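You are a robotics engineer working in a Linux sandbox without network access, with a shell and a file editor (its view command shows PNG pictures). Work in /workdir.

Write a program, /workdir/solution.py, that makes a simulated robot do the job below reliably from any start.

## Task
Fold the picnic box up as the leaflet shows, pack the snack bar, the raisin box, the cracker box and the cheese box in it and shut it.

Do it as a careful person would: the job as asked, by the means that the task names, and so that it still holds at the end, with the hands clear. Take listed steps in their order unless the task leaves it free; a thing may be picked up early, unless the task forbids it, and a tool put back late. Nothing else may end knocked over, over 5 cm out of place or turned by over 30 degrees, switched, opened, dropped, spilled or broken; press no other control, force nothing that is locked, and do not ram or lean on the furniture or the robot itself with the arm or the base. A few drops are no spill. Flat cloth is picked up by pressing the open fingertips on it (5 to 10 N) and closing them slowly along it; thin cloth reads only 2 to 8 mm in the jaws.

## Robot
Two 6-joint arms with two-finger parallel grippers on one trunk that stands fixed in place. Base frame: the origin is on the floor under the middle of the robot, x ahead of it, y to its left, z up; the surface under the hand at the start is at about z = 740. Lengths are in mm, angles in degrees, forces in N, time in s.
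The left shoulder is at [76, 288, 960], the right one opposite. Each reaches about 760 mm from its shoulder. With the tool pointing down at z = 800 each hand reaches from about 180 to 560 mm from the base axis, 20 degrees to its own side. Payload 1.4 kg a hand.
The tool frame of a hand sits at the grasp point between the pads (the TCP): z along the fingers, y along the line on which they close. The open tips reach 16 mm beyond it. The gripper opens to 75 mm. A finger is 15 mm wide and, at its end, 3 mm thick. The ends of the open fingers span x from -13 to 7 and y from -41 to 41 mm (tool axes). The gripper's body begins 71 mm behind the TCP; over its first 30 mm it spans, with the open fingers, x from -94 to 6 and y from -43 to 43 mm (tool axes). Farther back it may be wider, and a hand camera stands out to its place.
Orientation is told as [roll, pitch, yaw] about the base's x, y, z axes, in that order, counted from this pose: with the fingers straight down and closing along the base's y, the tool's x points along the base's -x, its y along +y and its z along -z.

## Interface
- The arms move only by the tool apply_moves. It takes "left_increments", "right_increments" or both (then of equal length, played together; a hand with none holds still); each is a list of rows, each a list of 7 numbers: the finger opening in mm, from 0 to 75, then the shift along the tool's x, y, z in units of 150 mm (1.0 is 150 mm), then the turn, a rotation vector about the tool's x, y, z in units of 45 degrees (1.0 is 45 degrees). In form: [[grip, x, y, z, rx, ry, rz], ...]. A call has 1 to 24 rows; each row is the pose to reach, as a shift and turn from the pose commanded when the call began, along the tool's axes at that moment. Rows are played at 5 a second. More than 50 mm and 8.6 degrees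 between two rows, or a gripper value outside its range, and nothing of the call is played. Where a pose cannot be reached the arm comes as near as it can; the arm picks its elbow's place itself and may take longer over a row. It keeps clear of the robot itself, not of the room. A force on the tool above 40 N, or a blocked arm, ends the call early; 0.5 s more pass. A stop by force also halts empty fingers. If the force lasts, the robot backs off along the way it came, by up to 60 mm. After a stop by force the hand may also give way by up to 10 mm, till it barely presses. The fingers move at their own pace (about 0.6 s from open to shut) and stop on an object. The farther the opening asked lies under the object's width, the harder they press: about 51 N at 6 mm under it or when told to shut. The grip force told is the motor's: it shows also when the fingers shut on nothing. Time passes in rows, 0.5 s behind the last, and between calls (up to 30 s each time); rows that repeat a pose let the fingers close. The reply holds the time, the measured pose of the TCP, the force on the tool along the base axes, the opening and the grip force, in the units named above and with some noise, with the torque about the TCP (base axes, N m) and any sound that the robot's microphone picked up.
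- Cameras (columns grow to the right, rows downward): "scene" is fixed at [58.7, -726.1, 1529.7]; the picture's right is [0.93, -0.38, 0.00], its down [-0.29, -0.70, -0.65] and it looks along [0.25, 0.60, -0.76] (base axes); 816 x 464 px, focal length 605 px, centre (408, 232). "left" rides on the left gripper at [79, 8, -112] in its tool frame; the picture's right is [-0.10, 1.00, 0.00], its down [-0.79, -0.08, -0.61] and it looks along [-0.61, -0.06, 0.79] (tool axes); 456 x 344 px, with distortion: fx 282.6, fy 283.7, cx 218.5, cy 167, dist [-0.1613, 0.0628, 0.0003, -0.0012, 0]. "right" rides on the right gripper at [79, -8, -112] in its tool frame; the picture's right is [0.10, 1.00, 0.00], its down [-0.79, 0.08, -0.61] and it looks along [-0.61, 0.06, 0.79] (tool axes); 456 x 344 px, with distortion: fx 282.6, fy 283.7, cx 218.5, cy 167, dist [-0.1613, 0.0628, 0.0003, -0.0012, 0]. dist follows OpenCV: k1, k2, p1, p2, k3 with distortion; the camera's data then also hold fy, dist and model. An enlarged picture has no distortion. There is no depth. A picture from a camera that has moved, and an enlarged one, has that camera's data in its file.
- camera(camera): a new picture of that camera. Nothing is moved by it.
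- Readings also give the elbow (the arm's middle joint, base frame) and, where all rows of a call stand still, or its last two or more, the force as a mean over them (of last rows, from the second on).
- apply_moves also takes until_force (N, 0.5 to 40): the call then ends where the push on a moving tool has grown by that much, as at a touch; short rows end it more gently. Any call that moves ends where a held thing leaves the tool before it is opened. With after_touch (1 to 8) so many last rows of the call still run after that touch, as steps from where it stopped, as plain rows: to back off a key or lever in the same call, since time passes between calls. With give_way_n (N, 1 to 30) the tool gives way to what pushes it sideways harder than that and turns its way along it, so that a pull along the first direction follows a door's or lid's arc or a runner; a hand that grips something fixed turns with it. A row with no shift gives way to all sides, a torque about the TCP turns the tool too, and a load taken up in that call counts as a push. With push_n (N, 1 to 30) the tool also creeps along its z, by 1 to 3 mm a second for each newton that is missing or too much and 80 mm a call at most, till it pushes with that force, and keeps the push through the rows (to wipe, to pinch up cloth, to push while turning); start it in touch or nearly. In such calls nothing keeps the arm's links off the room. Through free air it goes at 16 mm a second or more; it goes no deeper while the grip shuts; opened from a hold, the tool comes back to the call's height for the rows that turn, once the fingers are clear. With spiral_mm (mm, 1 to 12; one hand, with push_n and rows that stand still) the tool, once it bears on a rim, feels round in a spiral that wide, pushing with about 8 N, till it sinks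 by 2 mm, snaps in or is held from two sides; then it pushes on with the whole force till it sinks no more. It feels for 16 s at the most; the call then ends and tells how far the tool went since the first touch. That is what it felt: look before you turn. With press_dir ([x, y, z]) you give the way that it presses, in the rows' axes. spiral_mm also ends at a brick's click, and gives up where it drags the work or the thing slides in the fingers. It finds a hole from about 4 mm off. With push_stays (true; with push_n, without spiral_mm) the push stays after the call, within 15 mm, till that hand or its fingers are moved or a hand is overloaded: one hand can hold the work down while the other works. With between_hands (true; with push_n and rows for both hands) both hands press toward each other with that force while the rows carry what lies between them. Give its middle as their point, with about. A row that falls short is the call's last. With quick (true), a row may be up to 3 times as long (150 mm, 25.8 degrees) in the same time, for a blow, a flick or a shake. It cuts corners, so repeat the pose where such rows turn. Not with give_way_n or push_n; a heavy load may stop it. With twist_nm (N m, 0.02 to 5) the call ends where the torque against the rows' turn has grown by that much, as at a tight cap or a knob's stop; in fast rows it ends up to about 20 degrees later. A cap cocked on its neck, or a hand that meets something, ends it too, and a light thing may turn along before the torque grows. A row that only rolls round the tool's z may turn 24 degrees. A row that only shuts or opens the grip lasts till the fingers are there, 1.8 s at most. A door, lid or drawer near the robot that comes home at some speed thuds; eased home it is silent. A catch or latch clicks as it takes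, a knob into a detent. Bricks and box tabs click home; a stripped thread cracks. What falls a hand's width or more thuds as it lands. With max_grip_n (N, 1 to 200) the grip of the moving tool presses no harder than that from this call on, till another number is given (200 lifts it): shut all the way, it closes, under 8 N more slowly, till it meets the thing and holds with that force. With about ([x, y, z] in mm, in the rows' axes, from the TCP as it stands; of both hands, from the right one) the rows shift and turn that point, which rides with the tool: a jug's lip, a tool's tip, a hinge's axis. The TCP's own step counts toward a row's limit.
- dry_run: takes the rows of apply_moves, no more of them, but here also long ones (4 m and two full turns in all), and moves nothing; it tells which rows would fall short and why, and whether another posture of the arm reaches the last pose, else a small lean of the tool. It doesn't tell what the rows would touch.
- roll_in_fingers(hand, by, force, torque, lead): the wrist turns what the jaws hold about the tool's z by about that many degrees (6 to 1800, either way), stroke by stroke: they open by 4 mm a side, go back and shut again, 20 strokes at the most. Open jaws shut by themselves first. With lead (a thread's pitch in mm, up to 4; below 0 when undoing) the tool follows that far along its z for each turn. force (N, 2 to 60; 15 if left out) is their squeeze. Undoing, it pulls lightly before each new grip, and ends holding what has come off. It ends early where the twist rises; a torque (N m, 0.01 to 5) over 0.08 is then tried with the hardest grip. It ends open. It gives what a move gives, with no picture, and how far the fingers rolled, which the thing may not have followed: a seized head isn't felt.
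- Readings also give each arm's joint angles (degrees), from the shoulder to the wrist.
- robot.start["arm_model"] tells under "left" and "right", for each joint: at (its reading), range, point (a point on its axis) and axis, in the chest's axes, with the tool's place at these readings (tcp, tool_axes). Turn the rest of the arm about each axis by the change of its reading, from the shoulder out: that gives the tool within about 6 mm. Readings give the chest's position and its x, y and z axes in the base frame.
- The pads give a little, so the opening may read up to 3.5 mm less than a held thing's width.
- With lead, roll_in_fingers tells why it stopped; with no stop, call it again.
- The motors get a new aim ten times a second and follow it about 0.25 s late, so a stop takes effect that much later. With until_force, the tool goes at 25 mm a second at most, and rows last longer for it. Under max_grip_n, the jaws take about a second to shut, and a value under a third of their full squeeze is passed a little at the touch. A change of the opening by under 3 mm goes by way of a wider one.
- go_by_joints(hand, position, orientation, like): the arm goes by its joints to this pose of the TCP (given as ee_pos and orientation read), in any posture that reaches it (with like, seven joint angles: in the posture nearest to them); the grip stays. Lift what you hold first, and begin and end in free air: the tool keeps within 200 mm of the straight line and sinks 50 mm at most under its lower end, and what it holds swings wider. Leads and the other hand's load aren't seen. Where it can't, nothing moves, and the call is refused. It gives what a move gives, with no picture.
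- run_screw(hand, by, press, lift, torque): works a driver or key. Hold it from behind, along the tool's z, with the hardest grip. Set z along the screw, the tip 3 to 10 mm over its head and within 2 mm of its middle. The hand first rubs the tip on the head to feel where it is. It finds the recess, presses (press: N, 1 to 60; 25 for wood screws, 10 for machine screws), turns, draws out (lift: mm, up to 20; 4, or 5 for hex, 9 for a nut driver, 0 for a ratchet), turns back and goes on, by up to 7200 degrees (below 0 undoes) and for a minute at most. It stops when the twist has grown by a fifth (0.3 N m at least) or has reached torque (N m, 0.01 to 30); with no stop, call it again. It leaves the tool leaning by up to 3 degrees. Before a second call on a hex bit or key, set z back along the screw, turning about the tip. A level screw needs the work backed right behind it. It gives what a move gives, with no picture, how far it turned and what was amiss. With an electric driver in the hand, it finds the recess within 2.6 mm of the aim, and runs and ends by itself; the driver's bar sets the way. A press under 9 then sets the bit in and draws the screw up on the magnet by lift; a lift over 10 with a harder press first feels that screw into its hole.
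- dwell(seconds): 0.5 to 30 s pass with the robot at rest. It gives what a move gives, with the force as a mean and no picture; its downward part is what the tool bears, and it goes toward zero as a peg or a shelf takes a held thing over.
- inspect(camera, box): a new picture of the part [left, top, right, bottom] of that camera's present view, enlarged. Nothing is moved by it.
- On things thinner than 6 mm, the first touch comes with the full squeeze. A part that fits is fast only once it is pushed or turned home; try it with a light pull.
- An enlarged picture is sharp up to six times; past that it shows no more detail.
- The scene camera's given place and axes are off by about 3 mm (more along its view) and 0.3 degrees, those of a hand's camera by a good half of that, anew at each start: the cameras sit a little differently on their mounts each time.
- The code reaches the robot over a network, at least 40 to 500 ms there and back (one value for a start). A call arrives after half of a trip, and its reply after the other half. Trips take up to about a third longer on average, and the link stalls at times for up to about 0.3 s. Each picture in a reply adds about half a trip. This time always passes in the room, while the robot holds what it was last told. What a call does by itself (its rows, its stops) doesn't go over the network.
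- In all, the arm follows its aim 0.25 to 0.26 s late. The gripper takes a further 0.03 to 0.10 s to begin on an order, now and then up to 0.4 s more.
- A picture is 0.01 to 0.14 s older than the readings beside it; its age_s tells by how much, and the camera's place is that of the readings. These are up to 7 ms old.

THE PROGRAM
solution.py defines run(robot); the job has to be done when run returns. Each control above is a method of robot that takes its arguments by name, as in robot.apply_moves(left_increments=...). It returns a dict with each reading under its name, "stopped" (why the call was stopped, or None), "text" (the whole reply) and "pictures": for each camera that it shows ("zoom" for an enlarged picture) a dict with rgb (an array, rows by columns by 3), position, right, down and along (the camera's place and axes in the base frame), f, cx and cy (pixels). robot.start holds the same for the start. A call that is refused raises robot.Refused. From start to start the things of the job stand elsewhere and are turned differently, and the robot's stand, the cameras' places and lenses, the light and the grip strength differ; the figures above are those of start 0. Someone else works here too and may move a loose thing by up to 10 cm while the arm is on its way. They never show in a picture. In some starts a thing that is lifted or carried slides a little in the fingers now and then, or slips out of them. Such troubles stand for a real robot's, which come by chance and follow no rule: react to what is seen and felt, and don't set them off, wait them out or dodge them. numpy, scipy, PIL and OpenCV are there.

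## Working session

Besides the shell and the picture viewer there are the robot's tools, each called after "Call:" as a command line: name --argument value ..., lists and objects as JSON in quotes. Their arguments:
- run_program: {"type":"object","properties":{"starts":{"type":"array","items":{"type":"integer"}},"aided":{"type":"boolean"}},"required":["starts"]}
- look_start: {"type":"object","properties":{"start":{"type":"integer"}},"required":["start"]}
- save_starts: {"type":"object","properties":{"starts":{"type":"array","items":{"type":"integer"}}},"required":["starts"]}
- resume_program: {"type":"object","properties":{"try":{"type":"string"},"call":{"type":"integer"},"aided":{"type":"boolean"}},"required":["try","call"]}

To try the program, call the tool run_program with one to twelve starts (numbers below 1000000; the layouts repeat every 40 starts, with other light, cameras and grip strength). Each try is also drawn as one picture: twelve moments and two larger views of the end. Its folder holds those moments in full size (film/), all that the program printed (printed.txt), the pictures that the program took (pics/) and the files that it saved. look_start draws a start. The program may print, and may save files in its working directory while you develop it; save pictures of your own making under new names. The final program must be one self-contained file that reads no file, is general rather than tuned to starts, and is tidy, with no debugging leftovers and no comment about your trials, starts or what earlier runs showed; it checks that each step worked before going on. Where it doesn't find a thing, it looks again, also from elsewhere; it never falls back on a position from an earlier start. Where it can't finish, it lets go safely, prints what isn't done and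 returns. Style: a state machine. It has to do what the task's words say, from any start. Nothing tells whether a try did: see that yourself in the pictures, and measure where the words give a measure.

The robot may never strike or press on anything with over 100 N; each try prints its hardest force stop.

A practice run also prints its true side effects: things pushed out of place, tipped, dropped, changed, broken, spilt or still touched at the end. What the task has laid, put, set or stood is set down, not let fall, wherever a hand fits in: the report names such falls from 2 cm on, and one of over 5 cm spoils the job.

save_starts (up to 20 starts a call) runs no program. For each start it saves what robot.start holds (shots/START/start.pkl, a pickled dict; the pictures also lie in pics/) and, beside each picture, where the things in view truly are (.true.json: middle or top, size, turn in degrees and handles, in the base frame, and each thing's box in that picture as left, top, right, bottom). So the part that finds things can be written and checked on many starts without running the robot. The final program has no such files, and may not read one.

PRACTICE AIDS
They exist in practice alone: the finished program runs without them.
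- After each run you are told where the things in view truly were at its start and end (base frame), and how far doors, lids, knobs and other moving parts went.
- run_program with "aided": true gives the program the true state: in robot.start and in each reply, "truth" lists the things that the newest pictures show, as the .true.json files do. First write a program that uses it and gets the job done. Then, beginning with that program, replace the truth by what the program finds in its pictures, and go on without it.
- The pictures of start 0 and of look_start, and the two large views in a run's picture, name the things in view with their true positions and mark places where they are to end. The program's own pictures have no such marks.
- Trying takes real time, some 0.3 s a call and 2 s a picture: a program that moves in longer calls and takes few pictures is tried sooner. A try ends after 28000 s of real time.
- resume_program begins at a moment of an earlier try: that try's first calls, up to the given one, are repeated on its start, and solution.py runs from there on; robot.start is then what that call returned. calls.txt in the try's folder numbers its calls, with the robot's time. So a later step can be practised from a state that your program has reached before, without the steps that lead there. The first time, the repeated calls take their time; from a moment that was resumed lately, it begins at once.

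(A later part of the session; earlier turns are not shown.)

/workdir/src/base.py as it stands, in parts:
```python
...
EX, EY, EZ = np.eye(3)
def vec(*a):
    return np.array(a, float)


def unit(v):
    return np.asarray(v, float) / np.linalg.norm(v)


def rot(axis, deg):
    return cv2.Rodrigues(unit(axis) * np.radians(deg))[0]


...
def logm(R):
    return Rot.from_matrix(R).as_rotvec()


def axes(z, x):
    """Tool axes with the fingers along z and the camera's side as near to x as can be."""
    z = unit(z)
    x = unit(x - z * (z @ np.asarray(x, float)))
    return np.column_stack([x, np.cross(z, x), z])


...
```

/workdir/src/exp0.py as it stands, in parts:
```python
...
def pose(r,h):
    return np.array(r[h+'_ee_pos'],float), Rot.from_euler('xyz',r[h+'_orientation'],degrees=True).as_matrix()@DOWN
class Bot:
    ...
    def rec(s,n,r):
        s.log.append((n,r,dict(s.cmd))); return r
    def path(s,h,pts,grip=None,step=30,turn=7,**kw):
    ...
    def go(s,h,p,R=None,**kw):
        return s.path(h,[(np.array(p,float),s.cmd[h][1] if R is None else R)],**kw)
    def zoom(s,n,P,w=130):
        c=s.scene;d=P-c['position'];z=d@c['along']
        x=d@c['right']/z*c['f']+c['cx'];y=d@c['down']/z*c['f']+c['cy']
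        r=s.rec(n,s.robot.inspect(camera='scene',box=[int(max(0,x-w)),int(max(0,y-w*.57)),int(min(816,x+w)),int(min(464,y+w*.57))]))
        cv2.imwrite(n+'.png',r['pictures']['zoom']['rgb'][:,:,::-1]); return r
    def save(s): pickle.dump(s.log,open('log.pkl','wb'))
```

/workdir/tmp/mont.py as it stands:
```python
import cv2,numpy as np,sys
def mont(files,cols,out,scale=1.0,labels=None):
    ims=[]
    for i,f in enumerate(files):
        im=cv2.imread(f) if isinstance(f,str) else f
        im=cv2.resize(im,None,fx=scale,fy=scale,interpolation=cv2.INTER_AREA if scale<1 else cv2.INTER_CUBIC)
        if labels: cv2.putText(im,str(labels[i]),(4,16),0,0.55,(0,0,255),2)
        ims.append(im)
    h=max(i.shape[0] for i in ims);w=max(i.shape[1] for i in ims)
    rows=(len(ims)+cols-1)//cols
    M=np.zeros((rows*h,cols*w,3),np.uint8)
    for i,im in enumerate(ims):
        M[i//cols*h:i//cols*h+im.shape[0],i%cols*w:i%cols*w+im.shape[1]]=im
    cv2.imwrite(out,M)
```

```bash
cd /workdir && cat > src/e1.py <<'E'
def run(robot):
    b=Bot(robot); b.scene=robot.start['pictures']['scene']
    P=vec(450,-380,960); d=unit(P-b.scene['position']); z=unit(np.cross(d,EZ)); z=unit(z+0.7*np.cross(d,z))
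    b.go('right',P-[50,-50,-20]); 
    b.go('right',P,axes(z,np.cross(d,z)),grip=0)
    def zz(n):
        p,R=pose(b.r,'right'); b.zoom(n,p-R[:,2]*55-R[:,0]*15,w=150)
    zz('z0')
    b.go('right',P,axes(z,d)); zz('z1')
    b.go('right',P,grip=75); zz('z2')
    b.go('right',P,axes(z,np.cross(d,z))); b.go('right',P,axes(z,-d),grip=30); zz('z3')
    b.rec('cam30',robot.camera(camera='right'))
    b.go('right',P,grip=0);b.go('right',P,grip=0)
    b.rec('cam0',robot.camera(camera='right'))
    b.rec('insp',robot.inspect(camera='right',box=[150,60,350,210]))
    b.save()
E
cat src/base.py src/exp0.py src/e1.py > solution.py
```

```text
(no output)
```

Call:
run_program --starts '[0]' --aided true

```text
start 0: the program ran to its end; ended at 18 s after 15 calls; force stops 0; side effects: none; picture: runs/005_start0/film.png
truly, at the start (base frame, mm): picnic box middle [345.0, -52.0, 741.0], turned -88.0 degrees; snack bar middle [372.0, 305.0, 750.0], turned 10.0 degrees; picnic box inside top [349.0, -52.0, 743.0], turned -88.0 degrees; cracker box middle [448.0, -316.0, 768.0], turned -113.0 degrees; cheese box middle [322.0, -456.0, 765.0], turned -31.0 degrees; picnic box left outer wall middle [341.0, 88.0, 741.0], turned to 0.0 degrees (shut 90.0, open 0.0); picnic box right inner wall middle [351.0, -261.0, 741.0], turned to 0.0 degrees (shut 90.0, open 0.0); picnic box left wall top middle [340.0, 123.0, 741.0], turned to 0.0 degrees (shut 90.0, open 0.0); picnic box right wall top middle [350.0, -227.0, 741.0], turned to 0.0 degrees (shut 90.0, open 0.0); picnic box left inner wall middle [339.0, 157.0, 741.0], turned to 0.0 degrees (shut 90.0, open 0.0); picnic box left front ear middle [245.0, 80.0, 741.0], turned to -0.0 degrees (shut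 90.0, open 0.0); picnic box right outer wall middle [349.0, -192.0, 741.0], turned to 0.0 degrees (shut 90.0, open 0.0); picnic box right front ear middle [253.0, -189.0, 741.0], turned to -0.0 degrees (shut 90.0, open 0.0); picnic box left back ear middle [438.0, 86.0, 741.0], turned to 0.0 degrees (shut 90.0, open 0.0); picnic box right back ear middle [446.0, -184.0, 741.0], turned to 0.0 degrees (shut 90.0, open 0.0); picnic box front wall middle [248.0, -55.0, 741.0], turned to 0.0 degrees (shut 90.0, open 0.0)
truly, at the end (base frame, mm): picnic box middle [345.0, -52.0, 741.0], turned -88.0 degrees; snack bar middle [372.0, 305.0, 750.0], turned 10.0 degrees; picnic box inside top [349.0, -52.0, 743.0], turned -88.0 degrees; raisin box middle [223.0, 159.0, 768.0], turned -116.0 degrees; cracker box middle [448.0, -316.0, 768.0], turned -113.0 degrees; cheese box middle [322.0, -456.0, 765.0], turned -31.0 degrees; picnic box left outer wall middle [341.0, 88.0, 741.0], turned to 0.0 degrees (shut 90.0, open 0.0); picnic box left wall top middle [340.0, 123.0, 741.0], turned to 0.0 degrees (shut 90.0, open 0.0); picnic box left inner wall middle [339.0, 157.0, 741.0], turned to 0.0 degrees (shut 90.0, open 0.0); picnic box left front ear middle [245.0, 80.0, 741.0], turned to -0.0 degrees (shut 90.0, open 0.0); picnic box left back ear middle [438.0, 86.0, 741.0], turned to 0.0 degrees (shut 90.0, open 0.0); picnic box front wall middle [248.0, -55.0, 741.0], turned to 0.0 degrees (shut 90.0, open 0.0); picnic box right inner wall middle [351.0, -261.0, 741.0], turned to 0.0 degrees (shut 90.0, open 0.0); picnic box back wall middle [443.0, -49.0, 741.0], turned to -0.0 degrees (shut 90.0, open 0.0); picnic box right wall top middle [350.0, -227.0, 741.0],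 turned to 0.0 degrees (shut 90.0, open 0.0); picnic box right back ear middle [446.0, -184.0, 741.0], turned to 0.0 degrees (shut 90.0, open 0.0)
truly, parts that move: picnic box left outer wall turns from 90 (shut) to 0 (open) degrees: 0 at the start, 0 to 0 on the way, 0 at the end; picnic box right inner wall turns from 90 (shut) to 0 (open) degrees: 0 at the start, 0 to 0 on the way, 0 at the end; picnic box left wall top turns from 90 (shut) to 0 (open) degrees: 0 at the start, 0 to 0 on the way, 0 at the end; picnic box right wall top turns from 90 (shut) to 0 (open) degrees: 0 at the start, 0 to 0 on the way, 0 at the end; picnic box left inner wall turns from 90 (shut) to 0 (open) degrees: 0 at the start, 0 to 0 on the way, 0 at the end; picnic box left front ear turns from 90 (shut) to 0 (open) degrees: -0 at the start, -0 to -0 on the way, -0 at the end; picnic box right outer wall turns from 90 (shut) to 0 (open) degrees: 0 at the start, 0 to 0 on the way, 0 at the end; picnic box right front ear turns from 90 (shut) to 0 (open) degrees: -0 at the start, -0 to -0 on the way, -0 at the end
```

```bash
cd /workdir; d=$(ls -d runs/* | tail -1); python3 - <<E
import sys;sys.path.insert(0,'tmp');sys.path.insert(0,'src')
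from mont import *
from base import *
import pickle
exec(open('src/exp0.py').read())
L=pickle.load(open('$d/log.pkl','rb'))
ims=[]
for n,r,cmd in L:
    if n=='move':
        p,R=pose(r,'right'); print((p-cmd['right'][0]).round(1),np.degrees(logm(R@cmd['right'][1].T)).round(1),r['right_wrist_force'],r['right_opening'])
    elif n[0]=='z':
        c=r['pictures']['zoom'];im=np.ascontiguousarray(np.clip(c['rgb'][:,:,::-1]*1.8,0,255).astype('u1'))
        def pr(P):
            d=P-c['position'];z=d@c['along'];return (int(d@c['right']/z*c['f']+c['cx']),int(d@c['down']/z*c['f']+c['cy']))
        a=0 if n=='z0' else 1
        for i in range(-100,101,20):
            for k in range(-140,21,20):
                cv2.circle(im,pr(p+R[:,a]*i+R[:,2]*k),2,(0,0,255) if i==0 or k==0 else (0,255,255),-1)
        ims.append(im)
    else:
        c=list(r['pictures'].values())[0]; print(n,{k:v for k,v in c.items() if k!='rgb'}); ims.append(c['rgb'][:,:,::-1].copy())
mont(ims[:4]+ims[5:],2,'tmp/m1.png',1.0)
E
```

```text
[ 0.4 -1.9  2.6] [-0.2 -0.1 -0.1] [-5.5, 0.6, -2.7] 75.0
[-0.7 -0.5  0. ] [0.2 0.1 0.1] [2.8, 1.9, 1.4] 0.0
[ 0.  -0.1 -0.1] [-0.2  0.2  0.1] [-0.5, -0.5, -1.3] 0.0
[-0.4 -0.4  0. ] [-0.1  0.   0.1] [-0.6, 0.4, -1.9] 75.0
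[-0.5  0.   0.3] [ 0.  -0.2 -0.1] [-4.5, -3.0, -1.1] 75.0
[-0.2 -0.5 -1. ] [ 0.1 -0.1  0. ] [4.1, 3.6, -1.0] 29.8
cam30 {'position': array([ 391.2, -316. , 1065. ]), 'right': array([-0.8775, -0.0152, -0.4795]), 'down': array([ 0.1959,  0.901 , -0.387 ]), 'along': array([ 0.4378, -0.4335, -0.7876]), 'f': 282.6, 'cx': 218.5, 'cy': 167.0, 'fy': 283.7, 'dist': array([-0.1613,  0.0628,  0.0003, -0.0012,  0.    ]), 'model': 'radial', 'age_s': 0.099}
[-0.4 -0.8 -1.2] [-0.   0.1 -0.1] [-0.2, 0.8, -1.1] 0.0
[-0.4 -0.8 -1.2] [ 0.   0.1 -0.1] [-0.2, -1.0, -0.3] 0.0
cam0 {'position': array([ 391.2, -316.2, 1065.2]), 'right': array([-0.8782, -0.0148, -0.478 ]), 'down': array([ 0.1958,  0.9008, -0.3876]), 'along': array([ 0.4363, -0.434 , -0.7882]), 'f': 282.6, 'cx': 218.5, 'cy': 167.0, 'fy': 283.7, 'dist': array([-0.1613,  0.0628,  0.0003, -0.0012,  0.    ]), 'model': 'radial', 'age_s': 0.099}
insp {'position': array([ 391.2, -316.2, 1065.2]), 'right': array([-0.8782, -0.0148, -0.4781]), 'down': array([ 0.1958,  0.9008, -0.3876]), 'along': array([ 0.4363, -0.434 , -0.7882]), 'f': 613.5, 'cx': 153.2, 'cy': 247.6, 'age_s': 0.118}
```

View /workdir/tmp/m1.png

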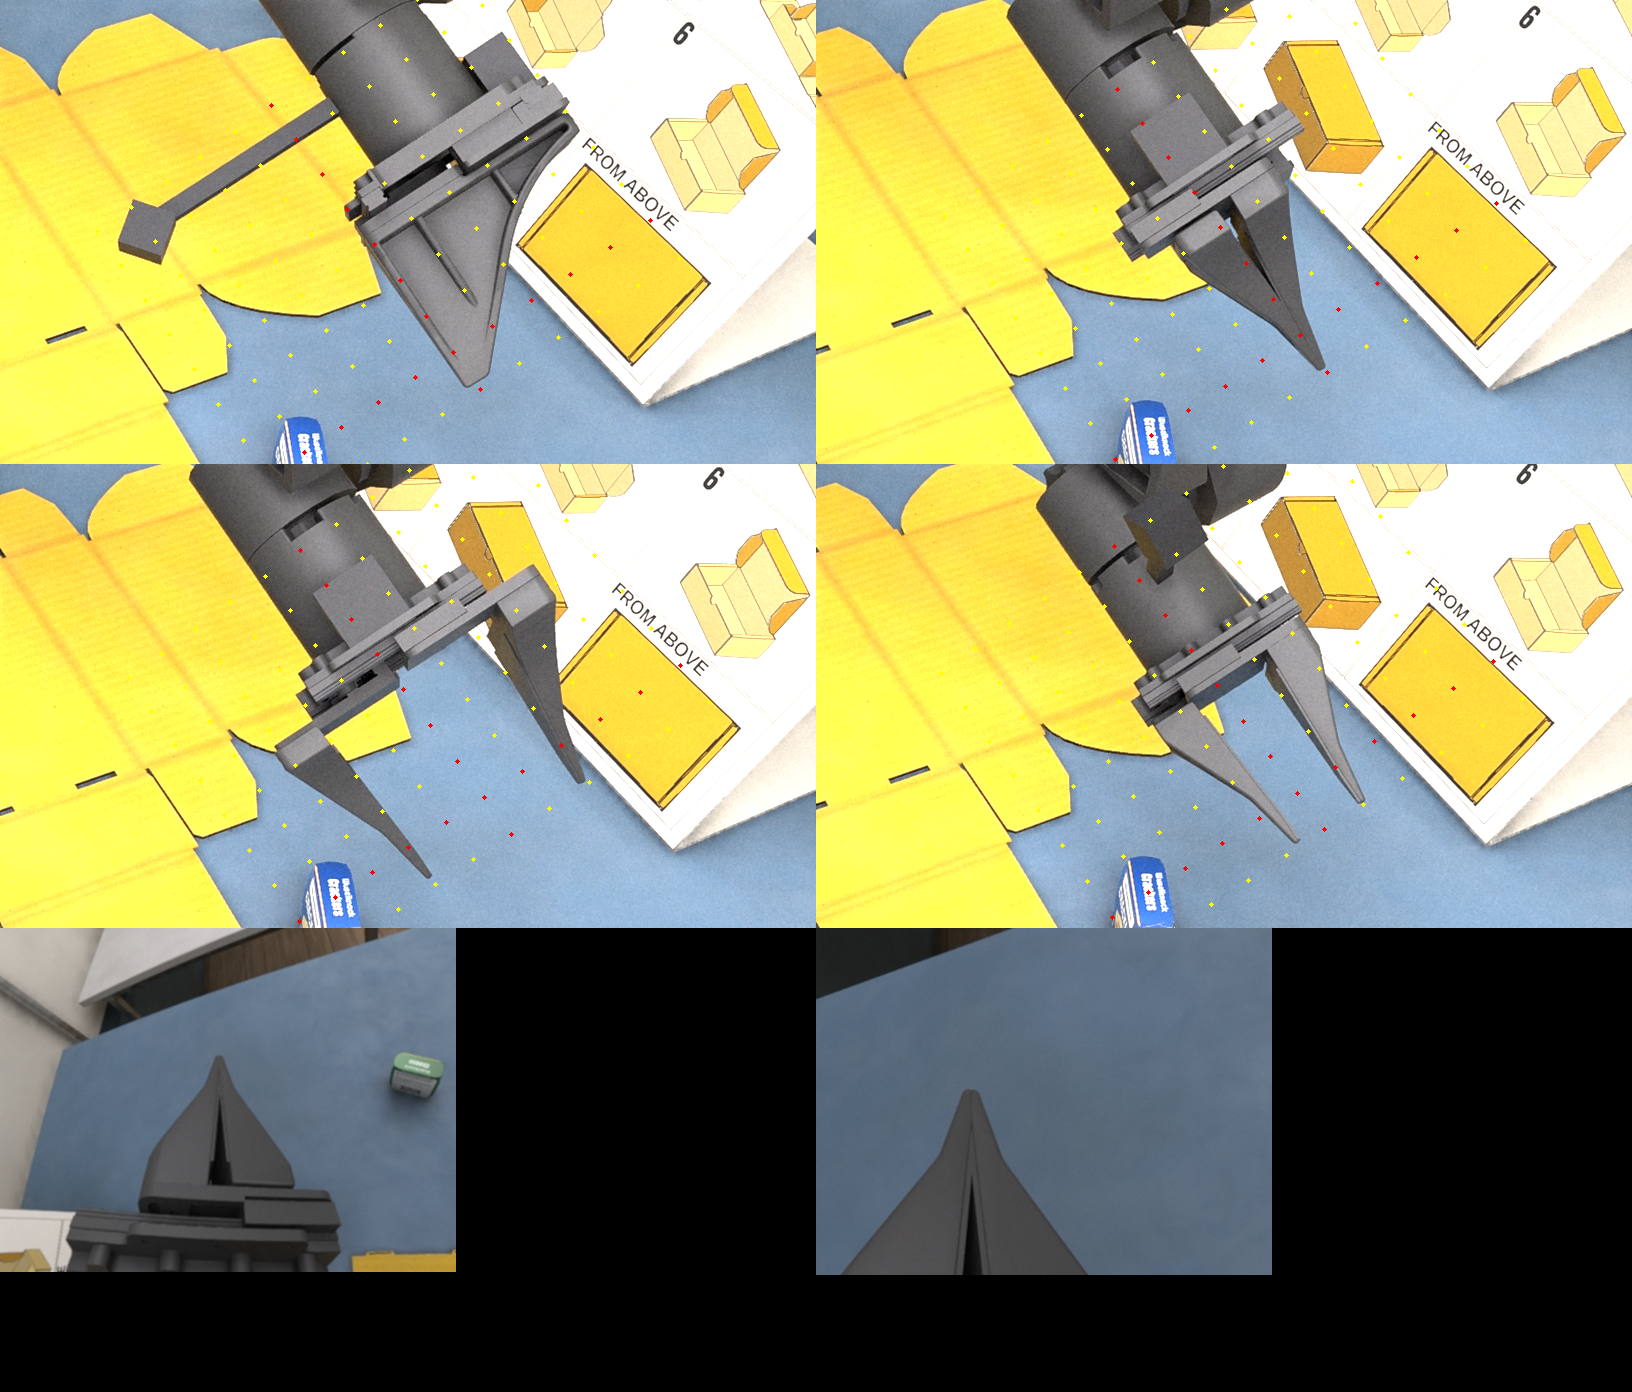

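```bash
cd /workdir
d=$(ls -d runs/* | tail -1); python3 - <<E
import pickle
L=pickle.load(open('$d/log.pkl','rb'))
for n,r,c in L: print(n,len(r.get('truth',[])) if 'truth' in r else None,end='; ')
E
cat >> src/exp0.py <<'E'
def angles(r):
    return {t['name'][11:]:t['now'] for t in r.get('truth',[]) if 'now' in t and abs(t['now'])>0.9}
def boxpose(r):
    for t in r['truth']:
        if t['name']=='picnic box': return t['centre'],t['yaw']+90,t['tilt']
class Fr:
    def __init__(s,r):
        c,a,_=boxpose(r); s.R=rot(EZ,a); s.c=vec(c[0],c[1],740)
    def p(s,*a): return s.c+s.R@vec(*a)
    def d(s,*a): return s.R@vec(*a)
    def inv(s,p): return s.R.T@(p-s.c)
def tip(r,h):
    p,R=pose(r,h); return p+R[:,2]*16
def at(p,R): return (p-R[:,2]*16,R)
E
cat > src/e1.py <<'E'
def run(robot):
    b=Bot(robot); b.scene=robot.start['pictures']['scene']; F=Fr(robot.start)
    def show(n,h,r=None):
        r=r or b.r
        print(n,F.inv(tip(b.r,h)).round(1),F.inv(b.cmd[h][0]+16*b.cmd[h][1][:,2]).round(1),b.r[h+'_wrist_force'],angles(r) if r is not b.r else '')
    def look(n,h):
        r=b.zoom(n,F.p(-30,-90,30),w=130); show(n,h,r)
    RL=axes(F.d(0,-0.3,-1),F.d(-1,0,0))
    b.path('left',[at(F.p(0,30,100),RL),at(F.p(0,30,15),RL)],grip=0)
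    for z in [5,0,-5]:
        b.path('left',[at(F.p(0,30,z),RL)]); show('press','left')
    RR=axes(F.d(0,0.7,-1),F.d(-1,0,0))
    b.path('right',[at(F.p(-10,-255,100),RR),at(F.p(-10,-255,15),RR)],grip=0)
    for z in [5,2,-1,-3]:
        b.path('right',[at(F.p(-10,-255,z),RR)]); show('down','right')
    for v in [-245,-240,-235]:
        b.path('right',[at(F.p(-10,v,-1),RR)]); show('in','right')
    look('z0','right')
    b.path('right',[at(F.p(-10,-233,8),RR)],step=3); look('z1','right')
    b.path('right',[at(F.p(-10,-225,20),RR)],step=3); look('z2','right')
    b.path('right',[at(F.p(-10,-190,25),RR)],step=6); look('z3','right')
    b.path('right',[at(F.p(-10,-150,30),RR)],step=6); look('z4','right')
    b.path('right',[at(F.p(-10,-112,45),RR)],step=6); look('z5','right')
    b.path('right',[at(F.p(-10,-220,45),RR)],step=15); look('z6','right')
    robot.dwell(seconds=20); look('z7','right')
    b.save()
E
cat src/base.py src/exp0.py src/e1.py > solution.py
cat > tmp/zm.py <<'E'
import sys,glob,os;sys.path.insert(0,'/workdir/tmp')
from mont import *
d=sorted(glob.glob('/workdir/runs/*'))[-1]
sc=float(sys.argv[1]) if len(sys.argv)>1 else 0.5
fs=sorted(glob.glob(d+'/z*.png'))
if len(sys.argv)>2: fs=fs[int(sys.argv[2]):int(sys.argv[3])]
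mont(fs,int(1650/(816*sc)),'/workdir/tmp/m1.png',sc,[os.path.basename(f)[:-4] for f in fs])
E
```

```text
move 16; move 16; z0 16; move 16; z1 16; move 16; z2 16; move 16; move 16; z3 16; cam30 16; move 16; move 16; cam0 16; insp 16; 
```

Call:
run_program --starts '[0]' --aided true

```text
start 0: the program ran to its end; ended at 45 s after 27 calls; force stops 0; side effects: picnic is still touched; picture: runs/006_start0/film.png
truly, at the start (base frame, mm): picnic box middle [345.0, -52.0, 741.0], turned -88.0 degrees; snack bar middle [372.0, 305.0, 750.0], turned 10.0 degrees; picnic box inside top [349.0, -52.0, 743.0], turned -88.0 degrees; cracker box middle [448.0, -316.0, 768.0], turned -113.0 degrees; cheese box middle [322.0, -456.0, 765.0], turned -31.0 degrees; picnic box left outer wall middle [341.0, 88.0, 741.0], turned to 0.0 degrees (shut 90.0, open 0.0); picnic box right inner wall middle [351.0, -261.0, 741.0], turned to 0.0 degrees (shut 90.0, open 0.0); picnic box left wall top middle [340.0, 123.0, 741.0], turned to 0.0 degrees (shut 90.0, open 0.0); picnic box right wall top middle [350.0, -227.0, 741.0], turned to 0.0 degrees (shut 90.0, open 0.0); picnic box left inner wall middle [339.0, 157.0, 741.0], turned to 0.0 degrees (shut 90.0, open 0.0); picnic box left front ear middle [245.0, 80.0, 741.0], turned to -0.0 degrees (shut 90.0, open 0.0); picnic box right outer wall middle [349.0, -192.0, 741.0], turned to 0.0 degrees (shut 90.0, open 0.0); picnic box right front ear middle [253.0, -189.0, 741.0], turned to -0.0 degrees (shut 90.0, open 0.0); picnic box left back ear middle [438.0, 86.0, 741.0], turned to 0.0 degrees (shut 90.0, open 0.0); picnic box right back ear middle [446.0, -184.0, 741.0], turned to 0.0 degrees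 (shut 90.0, open 0.0); picnic box front wall middle [248.0, -55.0, 741.0], turned to 0.0 degrees (shut 90.0, open 0.0)
truly, at the end (base frame, mm): picnic box middle [345.0, -52.0, 741.0], turned -88.0 degrees; snack bar middle [372.0, 305.0, 750.0], turned 10.0 degrees; picnic box inside top [349.0, -52.0, 743.0], turned -88.0 degrees; raisin box middle [223.0, 159.0, 768.0], turned -116.0 degrees; cracker box middle [458.0, -303.0, 768.0], turned -116.0 degrees; cheese box middle [322.0, -456.0, 765.0], turned -31.0 degrees; picnic box right inner wall middle [351.0, -261.0, 742.0], turned to -0.0 degrees (shut 90.0, open 0.0); picnic box right wall top middle [350.0, -227.0, 742.0], turned to -0.0 degrees (shut 90.0, open 0.0); picnic box left outer wall middle [341.0, 88.0, 741.0], turned to 0.0 degrees (shut 90.0, open 0.0); picnic box right outer wall middle [349.0, -192.0, 741.0], turned to 0.0 degrees (shut 90.0, open 0.0); picnic box back wall middle [443.0, -49.0, 741.0], turned to 0.0 degrees (shut 90.0, open 0.0); picnic box front wall middle [247.0, -55.0, 741.0], turned to 0.0 degrees (shut 90.0, open 0.0); picnic box left wall top middle [340.0, 122.0, 742.0], turned to -0.0 degrees (shut 90.0, open 0.0); picnic box left back ear middle [438.0, 85.0, 742.0], turned to 0.0 degrees (shut 90.0, open 0.0); picnic box left front ear middle [244.0, 79.0, 742.0], turned to 0.0 degrees (shut 90.0, open 0.0); picnic box right front ear middle [252.0, -190.0, 742.0], turned to 0.0 degrees (shut 90.0, open 0.0)
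truly, parts that move: picnic box left outer wall turns from 90 (shut) to 0 (open) degrees: 0 at the start, 0 to 0 on the way, 0 at the end; picnic box right inner wall turns from 90 (shut) to 0 (open) degrees: 0 at the start, 0 to 0 on the way, -0 at the end; picnic box left wall top turns from 90 (shut) to 0 (open) degrees: 0 at the start, 0 to 0 on the way, -0 at the end; picnic box right wall top turns from 90 (shut) to 0 (open) degrees: 0 at the start, 0 to 0 on the way, -0 at the end; picnic box left inner wall turns from 90 (shut) to 0 (open) degrees: 0 at the start, 0 to 0 on the way, -0 at the end; picnic box left front ear turns from 90 (shut) to 0 (open) degrees: -0 at the start, -0 to -0 on the way, 0 at the end; picnic box right outer wall turns from 90 (shut) to 0 (open) degrees: 0 at the start, 0 to 0 on the way, 0 at the end; picnic box right front ear turns from 90 (shut) to 0 (open) degrees: -0 at the start, -0 to -0 on the way, 0 at the end
press [-0.2 31.8  6.3] [ 0. 30.  5.] [1.1, 0.4, 3.0] 
press [-1.  31.5  5. ] [ 0. 30.  0.] [-2.6, 5.1, 10.7] 
press [-1.4 31.3  3.7] [ 0. 30. -5.] [-3.0, 5.6, 18.3] 
down [ -10.6 -254.8    6. ] [ -10. -255.    5.] [0.9, 0.4, 1.1] 
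down [ -10.5 -255.3    3.3] [ -10. -255.    2.] [-2.2, 0.7, 0.9] 
down [ -10.6 -254.1    1.4] [ -10. -255.   -1.] [-3.4, 0.2, 5.4] 
down [ -10.5 -253.5    1.2] [ -10. -255.   -3.] [-2.4, 0.5, 6.5] 
in [ -11.3 -243.9    1.8] [ -10. -245.   -1.] [1.9, -2.8, 2.0] 
in [ -12.5 -237.3    1.3] [ -10. -240.   -1.] [1.5, -3.6, 4.0] 
in [ -10.7 -233.8    1. ] [ -10. -235.   -1.] [1.8, -3.1, 2.4] 
z0 [ -10.7 -233.8    1. ] [ -10. -235.   -1.] [1.8, -3.1, 2.4] {}
z1 [ -10.4 -232.5    7.2] [ -10. -233.    8.] [2.1, 0.0, -1.6] {}
z2 [ -10.  -224.2   19.2] [ -10. -225.   20.] [2.5, -2.0, -2.1] {}
z3 [ -10.4 -191.    24.6] [ -10. -190.   25.] [1.8, -1.6, -1.3] {}
z4 [ -11.8 -151.1   29.3] [ -10. -150.   30.] [3.4, -1.4, -2.2] {}
z5 [ -10.1 -111.9   43.5] [ -10. -112.   45.] [2.0, -0.4, -0.2] {}
z6 [  -9.7 -221.1   44.6] [ -10. -220.   45.] [-3.1, 1.3, 0.5] {}
z7 [  -9.7 -221.1   44.6] [ -10. -220.   45.] [-3.1, 1.3, 0.5] {}
```

```bash
cd /workdir; python3 tmp/zm.py 0.65
```

```text
(no output)
```

View /workdir/tmp/m1.png

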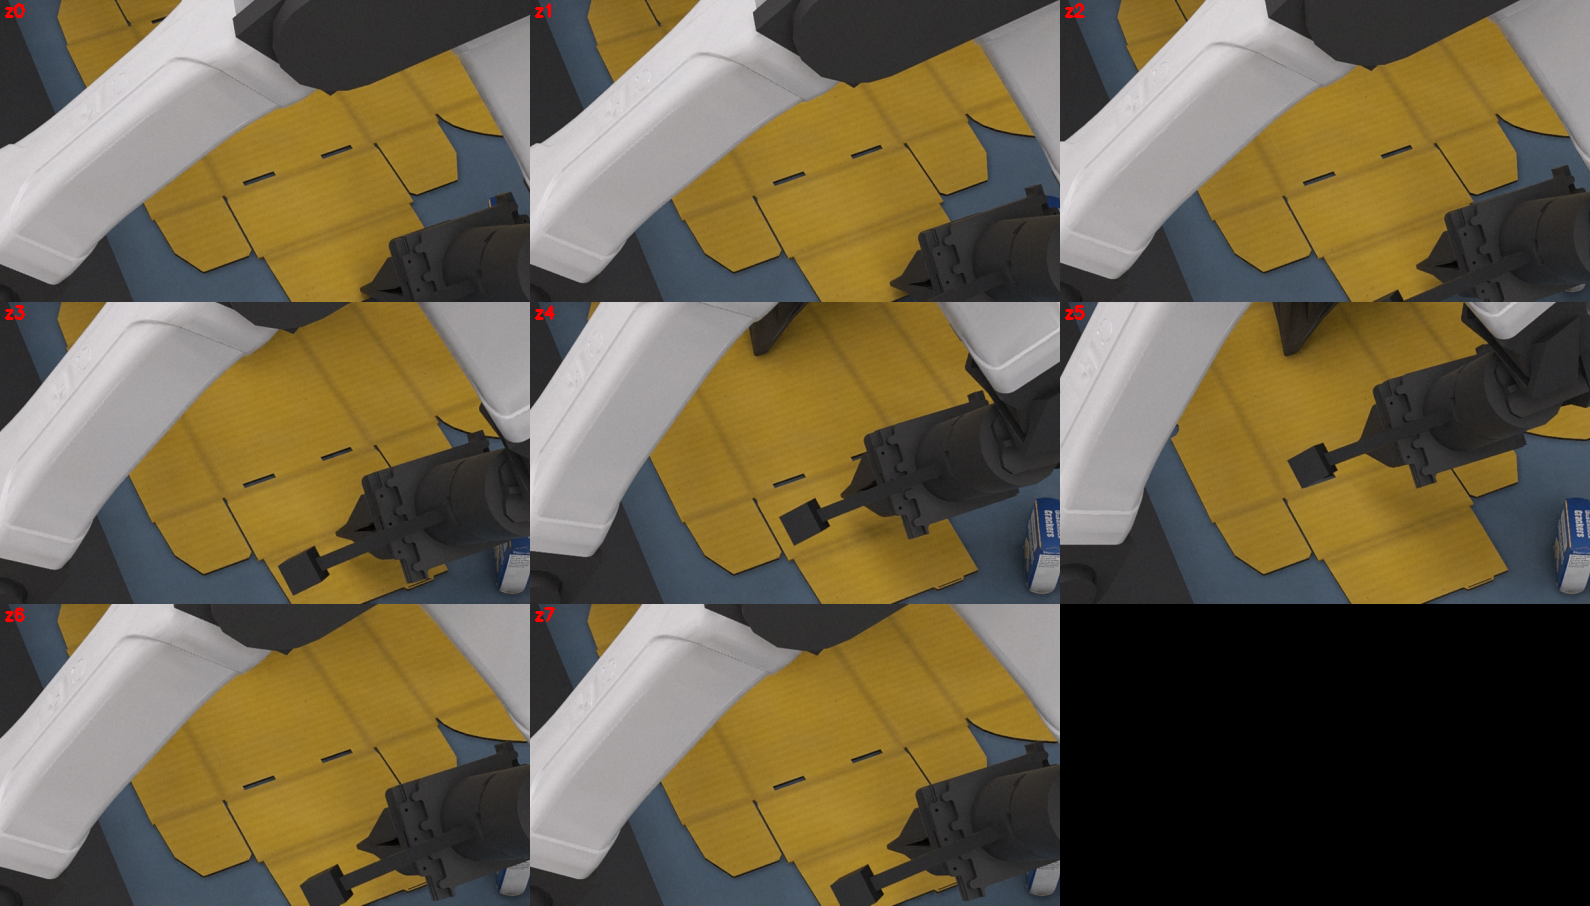

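```bash
cd /workdir && cat >> src/exp0.py <<'E'
def hand(b,n,h,box=[130,70,330,220]):
    r=b.rec(n,b.robot.inspect(camera=h,box=box)); cv2.imwrite(n+'.png',cv2.resize(r['pictures']['zoom']['rgb'][:,:,::-1],(615,464))); return r
E
cat > src/e1.py <<'E'
def run(robot):
    b=Bot(robot); b.scene=robot.start['pictures']['scene']; F=Fr(robot.start)
    def show(n,h):
        print(n,F.inv(tip(b.r,h)).round(1),F.inv(b.cmd[h][0]+16*b.cmd[h][1][:,2]).round(1),b.r[h+'_wrist_force'],angles(b.r),boxpose(b.r)[0])
    def look(n,h):
        hand(b,n,h); show(n,h)
    RL=axes(F.d(0,-0.3,-1),F.d(-1,0,0))
    b.path('left',[at(F.p(0,30,100),RL),at(F.p(0,30,15),RL),at(F.p(0,30,-5),RL)],grip=0)
    RR=axes(F.d(0,0.7,-1),F.d(-1,0,0))
    b.path('right',[at(F.p(-40,-255,100),RR),at(F.p(-40,-255,15),RR),at(F.p(-40,-255,-1),RR)],grip=0)
    for i,v in enumerate([-242,-236,-230,-225]):
        b.path('right',[at(F.p(-40,v,-1),RR)],step=4); look(f'za{i}','right')
    b.path('right',[at(F.p(-40,-224,4),RR)],step=2); look('zb0','right')
    b.path('right',[at(F.p(-40,-223,10),RR)],step=2); look('zb1','right')
    b.path('right',[at(F.p(-40,-215,20),RR)],step=3); look('zb2','right')
    b.path('right',[at(F.p(-40,-190,25),RR)],step=6); look('zb3','right')
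    b.path('right',[at(F.p(-40,-150,30),RR)],step=6); show('z4','right')
    b.path('right',[at(F.p(-40,-112,45),RR)],step=6); show('z5','right')
    b.path('right',[at(F.p(-40,-220,45),RR)],step=15); show('z6','right')
    b.r=robot.dwell(seconds=20); show('z7','right')
    b.save()
E
cat src/base.py src/exp0.py src/e1.py > solution.py
```

```text
(no output)
```

Call:
run_program --starts '[0]' --aided true

```text
start 0: the program ran to its end; ended at 43 s after 22 calls; force stops 0; side effects: picnic is still touched; picture: runs/007_start0/film.png
truly, at the start (base frame, mm): picnic box middle [345.0, -52.0, 741.0], turned -88.0 degrees; snack bar middle [372.0, 305.0, 750.0], turned 10.0 degrees; picnic box inside top [349.0, -52.0, 743.0], turned -88.0 degrees; cracker box middle [448.0, -316.0, 768.0], turned -113.0 degrees; cheese box middle [322.0, -456.0, 765.0], turned -31.0 degrees; picnic box left outer wall middle [341.0, 88.0, 741.0], turned to 0.0 degrees (shut 90.0, open 0.0); picnic box right inner wall middle [351.0, -261.0, 741.0], turned to 0.0 degrees (shut 90.0, open 0.0); picnic box left wall top middle [340.0, 123.0, 741.0], turned to 0.0 degrees (shut 90.0, open 0.0); picnic box right wall top middle [350.0, -227.0, 741.0], turned to 0.0 degrees (shut 90.0, open 0.0); picnic box left inner wall middle [339.0, 157.0, 741.0], turned to 0.0 degrees (shut 90.0, open 0.0); picnic box left front ear middle [245.0, 80.0, 741.0], turned to -0.0 degrees (shut 90.0, open 0.0); picnic box right outer wall middle [349.0, -192.0, 741.0], turned to 0.0 degrees (shut 90.0, open 0.0); picnic box right front ear middle [253.0, -189.0, 741.0], turned to -0.0 degrees (shut 90.0, open 0.0); picnic box left back ear middle [438.0, 86.0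, 741.0], turned to 0.0 degrees (shut 90.0, open 0.0); picnic box right back ear middle [446.0, -184.0, 741.0], turned to 0.0 degrees (shut 90.0, open 0.0); picnic box front wall middle [248.0, -55.0, 741.0], turned to 0.0 degrees (shut 90.0, open 0.0)
truly, at the end (base frame, mm): picnic box middle [345.0, -52.0, 741.0], turned -88.0 degrees; snack bar middle [372.0, 305.0, 750.0], turned 10.0 degrees; picnic box inside top [349.0, -52.0, 743.0], turned -88.0 degrees; raisin box middle [223.0, 159.0, 768.0], turned -116.0 degrees; cracker box middle [448.0, -316.0, 768.0], turned -113.0 degrees; cheese box middle [322.0, -456.0, 765.0], turned -31.0 degrees; picnic box right inner wall middle [351.0, -261.0, 742.0], turned to 0.0 degrees (shut 90.0, open 0.0); picnic box right wall top middle [350.0, -227.0, 742.0], turned to -0.0 degrees (shut 90.0, open 0.0); picnic box left outer wall middle [341.0, 88.0, 741.0], turned to 0.0 degrees (shut 90.0, open 0.0); picnic box back wall middle [443.0, -49.0, 741.0], turned to 0.0 degrees (shut 90.0, open 0.0); picnic box front wall middle [247.0, -55.0, 742.0], turned to 0.0 degrees (shut 90.0, open 0.0); picnic box right outer wall middle [349.0, -192.0, 742.0], turned to 0.0 degrees (shut 90.0, open 0.0); picnic box right front ear middle [252.0, -190.0, 742.0], turned to 0.0 degrees (shut 90.0, open 0.0); picnic box left back ear middle [438.0, 85.0, 742.0], turned to 0.0 degrees (shut 90.0, open 0.0); picnic box left wall top middle [340.0, 123.0, 742.0], turned to -0.0 degrees (shut 90.0, open 0.0); picnic box left front ear middle [245.0, 80.0, 742.0], turned to 0.0 degrees (shut 90.0, open 0.0)
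truly, parts that move: picnic box left outer wall turns from 90 (shut) to 0 (open) degrees: 0 at the start, 0 to 0 on the way, 0 at the end; picnic box right inner wall turns from 90 (shut) to 0 (open) degrees: 0 at the start, 0 to 0 on the way, 0 at the end; picnic box left wall top turns from 90 (shut) to 0 (open) degrees: 0 at the start, 0 to 0 on the way, -0 at the end; picnic box right wall top turns from 90 (shut) to 0 (open) degrees: 0 at the start, 0 to 0 on the way, -0 at the end; picnic box left inner wall turns from 90 (shut) to 0 (open) degrees: 0 at the start, 0 to 0 on the way, -0 at the end; picnic box left front ear turns from 90 (shut) to 0 (open) degrees: -0 at the start, -0 to -0 on the way, 0 at the end; picnic box right outer wall turns from 90 (shut) to 0 (open) degrees: 0 at the start, 0 to 0 on the way, 0 at the end; picnic box right front ear turns from 90 (shut) to 0 (open) degrees: -0 at the start, -0 to -0 on the way, 0 at the end
za0 [ -41.6 -245.2   -2.8] [ -40. -242.   -1.] [0.9, -5.7, 0.8] {} [345.0, -52.0, 741.0]
za1 [ -41.5 -243.8   -2.6] [ -40. -236.   -1.] [2.6, -9.5, 4.9] {} [345.0, -52.0, 741.0]
za2 [ -41.4 -243.1   -2.5] [ -40. -230.   -1.] [3.1, -11.6, 8.6] {} [345.0, -52.0, 741.0]
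za3 [ -43.2 -241.9   -3.1] [ -40. -225.   -1.] [0.9, -16.2, 13.6] {} [345.0, -52.0, 741.0]
zb0 [ -41.  -242.6   -2. ] [ -40. -224.    4.] [0.0, -14.1, 7.1] {} [345.0, -52.0, 741.0]
zb1 [ -40.3 -234.6    2.8] [ -40. -223.   10.] [2.6, -1.1, -3.2] {} [345.0, -52.0, 741.0]
zb2 [ -40.7 -216.5   17.7] [ -40. -215.   20.] [1.2, -1.2, -0.9] {} [345.0, -52.0, 741.0]
zb3 [ -40.5 -190.1   24.9] [ -40. -190.   25.] [1.2, -0.6, -1.6] {} [345.0, -52.0, 741.0]
z4 [ -40.2 -151.7   29.3] [ -40. -150.   30.] [3.1, -2.7, -2.1] {} [345.0, -52.0, 741.0]
z5 [ -39.8 -112.9   43.8] [ -40. -112.   45.] [2.3, -0.2, -2.4] {} [345.0, -52.0, 741.0]
z6 [ -39.2 -220.1   45.4] [ -40. -220.   45.] [-3.0, 1.6, 1.0] {} [345.0, -52.0, 741.0]
z7 [ -39.1 -220.    45.4] [ -40. -220.   45.] [-0.7, 0.1, 0.6] {} [345.0, -52.0, 741.0]
```

```bash
cd /workdir; python3 tmp/zm.py 0.5
```

```text
(no output)
```

View /workdir/tmp/m1.png

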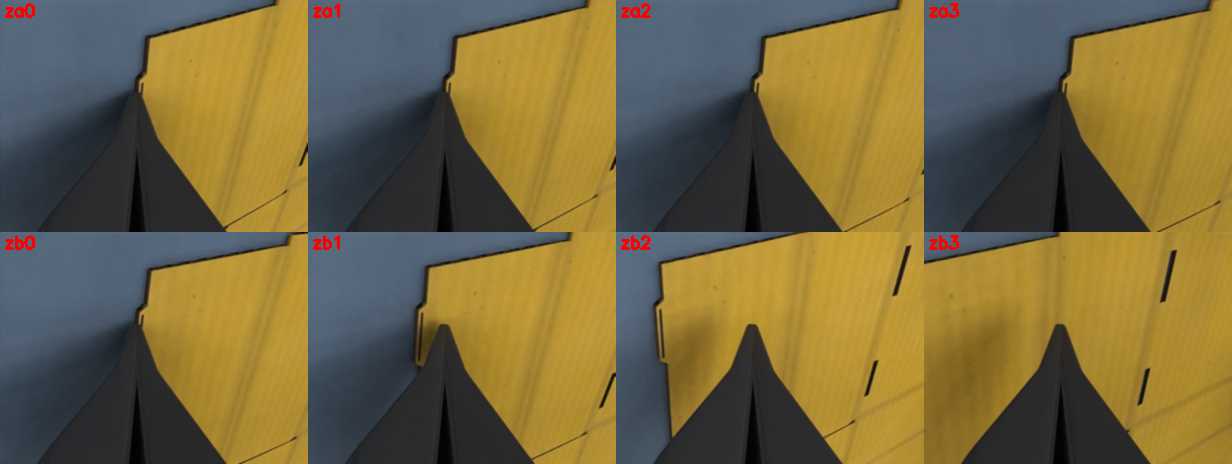

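```bash
cd /workdir && cat > src/e1.py <<'E'
def run(robot):
    b=Bot(robot); b.scene=robot.start['pictures']['scene']; F=Fr(robot.start)
    G=40
    def ft(p,R): return p+16*R[:,2]+R[:,1]*G/2
    def show(n,h):
        print(n,F.inv(ft(*pose(b.r,h))).round(1),b.r[h+'_wrist_force'],angles(b.r))
    RL=axes(F.d(0,0.3,-1),F.d(-1,0,0))
    b.path('right',[at(F.p(0,-30,100),RL),at(F.p(0,-30,15),RL),at(F.p(0,-30,-5),RL)],grip=0)
    hand(b,'za','left',[0,0,456,344])
    for tilt in [10,25,45,60]:
        R=axes(F.d(0,-np.tan(np.radians(tilt)),-1),F.d(-1,0,0))
        def P(*a): return (F.p(*a)-16*R[:,2]-R[:,1]*G/2,R)
        b.path('left',[P(0,258,50),P(0,258,10)],grip=G)
        b.path('left',[P(0,258,-5)],step=4); show(f'down{tilt}','left')
        b.path('left',[P(0,228,-4)],step=4); show('in','left')
        hand(b,f'z{tilt}a','left')
        for z in [2,6,12]:
            b.path('left',[P(0,228,z)],step=2); show('up','left')
        hand(b,f'z{tilt}b','left')
        b.path('left',[P(0,260,14),P(0,260,50)],step=15); show('off','left')
    b.save()
E
cat src/base.py src/exp0.py src/e1.py > solution.py
```

```text
(no output)
```

Call:
run_program --starts '[0]' --aided true

```text
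start 0: the program ran to its end; ended at 48 s after 38 calls; force stops 2, the hardest at 40 N; side effects: picnic is still touched; picture: runs/008_start0/film.png
truly, at the start (base frame, mm): picnic box middle [345.0, -52.0, 741.0], turned -88.0 degrees; snack bar middle [372.0, 305.0, 750.0], turned 10.0 degrees; picnic box inside top [349.0, -52.0, 743.0], turned -88.0 degrees; cracker box middle [448.0, -316.0, 768.0], turned -113.0 degrees; cheese box middle [322.0, -456.0, 765.0], turned -31.0 degrees; picnic box left outer wall middle [341.0, 88.0, 741.0], turned to 0.0 degrees (shut 90.0, open 0.0); picnic box right inner wall middle [351.0, -261.0, 741.0], turned to 0.0 degrees (shut 90.0, open 0.0); picnic box left wall top middle [340.0, 123.0, 741.0], turned to 0.0 degrees (shut 90.0, open 0.0); picnic box right wall top middle [350.0, -227.0, 741.0], turned to 0.0 degrees (shut 90.0, open 0.0); picnic box left inner wall middle [339.0, 157.0, 741.0], turned to 0.0 degrees (shut 90.0, open 0.0); picnic box left front ear middle [245.0, 80.0, 741.0], turned to -0.0 degrees (shut 90.0, open 0.0); picnic box right outer wall middle [349.0, -192.0, 741.0], turned to 0.0 degrees (shut 90.0, open 0.0); picnic box right front ear middle [253.0, -189.0, 741.0], turned to -0.0 degrees (shut 90.0, open 0.0); picnic box left back ear middle [438.0, 86.0, 741.0], turned to 0.0 degrees (shut 90.0, open 0.0); picnic box right back ear middle [446.0, -184.0, 741.0], turned to 0.0 degrees (shut 90.0, open 0.0); picnic box front wall middle [248.0, -55.0, 741.0], turned to 0.0 degrees (shut 90.0, open 0.0)
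truly, at the end (base frame, mm): picnic box middle [345.0, -59.0, 741.0], turned -88.0 degrees; snack bar middle [372.0, 305.0, 750.0], turned 10.0 degrees; picnic box inside top [349.0, -59.0, 743.0], turned -88.0 degrees; raisin box middle [223.0, 159.0, 768.0], turned -116.0 degrees; cracker box middle [448.0, -316.0, 768.0], turned -113.0 degrees; cheese box middle [322.0, -456.0, 765.0], turned -31.0 degrees; picnic box left inner wall middle [340.0, 150.0, 743.0], turned to 0.7 degrees (shut 90.0, open 0.0); picnic box right outer wall middle [349.0, -199.0, 742.0], turned to 0.0 degrees (shut 90.0, open 0.0); picnic box back wall middle [443.0, -57.0, 741.0], turned to -0.0 degrees (shut 90.0, open 0.0); picnic box front wall middle [247.0, -62.0, 742.0], turned to 0.0 degrees (shut 90.0, open 0.0); picnic box left wall top middle [340.0, 115.0, 742.0], turned to 0.9 degrees (shut 90.0, open 0.0); picnic box right back ear middle [445.0, -191.0, 742.0], turned to 0.0 degrees (shut 90.0, open 0.0); picnic box right wall top middle [350.0, -234.0, 742.0], turned to -0.0 degrees (shut 90.0, open 0.0); picnic box right front ear middle [252.0, -197.0, 742.0], turned to 0.0 degrees (shut 90.0, open 0.0); picnic box left outer wall middle [341.0, 81.0, 742.0], turned to 0.3 degrees (shut 90.0, open 0.0); picnic box right inner wall middle [351.0, -268.0, 742.0], turned to -0.0 degrees (shut 90.0, open 0.0)
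truly, parts that move: picnic box left outer wall turns from 90 (shut) to 0 (open) degrees: 0 at the start, 0 to 5.7 on the way, 0.3 at the end; picnic box right inner wall turns from 90 (shut) to 0 (open) degrees: 0 at the start, 0 to 0 on the way, -0 at the end; picnic box left wall top turns from 90 (shut) to 0 (open) degrees: 0 at the start, 0 to 2.7 on the way, 0.9 at the end; picnic box right wall top turns from 90 (shut) to 0 (open) degrees: 0 at the start, 0 to 0 on the way, -0 at the end; picnic box left inner wall turns from 90 (shut) to 0 (open) degrees: 0 at the start, 0 to 2.3 on the way, 0.7 at the end; picnic box left front ear turns from 90 (shut) to 0 (open) degrees: -0 at the start, -0 to -0 on the way, 0 at the end; picnic box right outer wall turns from 90 (shut) to 0 (open) degrees: 0 at the start, 0 to 0 on the way, 0 at the end; picnic box right front ear turns from 90 (shut) to 0 (open) degrees: -0 at the start, -0 to -0 on the way, 0 at the end
down10 [ -1.4 258.8  -1.4] [-2.2, 0.7, 14.4] {}
in [ -3.1 247.5  -1.4] [-0.4, 7.6, 10.8] {}
up [ -2.6 234.7   1.3] [1.9, -0.2, -1.7] {}
up [ -2.7 234.3   4.7] [1.3, 1.3, -1.9] {'left outer wall': 1.6}
up [ -1.2 232.   12. ] [0.5, -0.1, -1.8] {'left inner wall': 1.0, 'left wall top': 1.2}
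off [ -0.7 260.5  49.7] [0.2, 0.2, -2.4] {'left inner wall': 1.0, 'left wall top': 1.2}
down25 [ -0.8 257.9  -0.5] [2.9, 3.8, 14.4] {'left inner wall': 1.0, 'left wall top': 1.2}
in [ -2.5 253.9  -1.9] [2.1, 17.3, 31.4] {'left inner wall': 1.0, 'left wall top': 1.2}
up [ -1.1 254.1  -0.5] [2.6, 12.1, 19.8] {'left inner wall': 1.0, 'left wall top': 1.2}
up [ -1.7 235.8   4. ] [0.6, 1.6, 0.6] {'left inner wall': 1.0, 'left wall top': 1.2}
up [ -1.  231.    9.6] [1.4, 1.2, -1.4] {'left inner wall': 1.0, 'left wall top': 1.2}
off [  0.6 260.4  48.7] [2.9, 0.0, -1.9] {'left inner wall': 1.0, 'left wall top': 1.2}
down45 [ -1. 257.   0.] [-1.7, 5.9, 12.5] {'left inner wall': 1.0, 'left wall top': 1.2}
stopped stopped in row 7 (left hand): the force on the tool passed its limit at 40 N (the readings are from after the stop); the commanded pose is now the measured one
in [-2.000e-01  2.445e+02  1.400e+00] [0.4, 4.1, 4.8] {'left inner wall': 1.0, 'left wall top': 1.2}
up [ -0.9 229.    1.7] [-1.4, 1.4, 2.3] {'left inner wall': 1.4, 'left wall top': 1.7, 'left outer wall': 3.4}
up [ -0.6 228.6   3.2] [1.0, 1.5, -1.8] {'left inner wall': 1.4, 'left wall top': 1.7, 'left outer wall': 4.0}
up [-2.000e-01  2.277e+02  9.000e+00] [0.6, 1.0, -2.0] {'left inner wall': 2.3, 'left wall top': 2.7, 'left outer wall': 5.7}
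off [ -0.6 261.1  47.4] [0.8, -0.6, -2.3] {'left inner wall': 1.2, 'left wall top': 1.1}
down60 [  0.5 254.6   0.6] [-2.0, 3.5, 8.0] {'left inner wall': 1.2, 'left wall top': 1.1}
stopped stopped in row 5 (left hand): the force on the tool passed its limit at 40 N (the readings are from after the stop); the commanded pose is now the measured one
in [ -0.5 244.2   1.8] [0.0, 0.6, 0.7] {'left inner wall': 1.2, 'left wall top': 1.1}
up [ -0.4 231.    1.4] [1.3, 10.9, 6.4] {}
up [ -0.9 230.3   2.3] [1.7, 4.9, -1.1] {}
up [  0.7 230.3   7.4] [-1.1, 1.3, -1.1] {'left outer wall': 2.6}
off [  0.  261.6  48.1] [0.1, 0.4, -1.8] {}
```

```bash
cd /workdir; python3 tmp/zm.py 0.5 0 8
```

```text
(no output)
```

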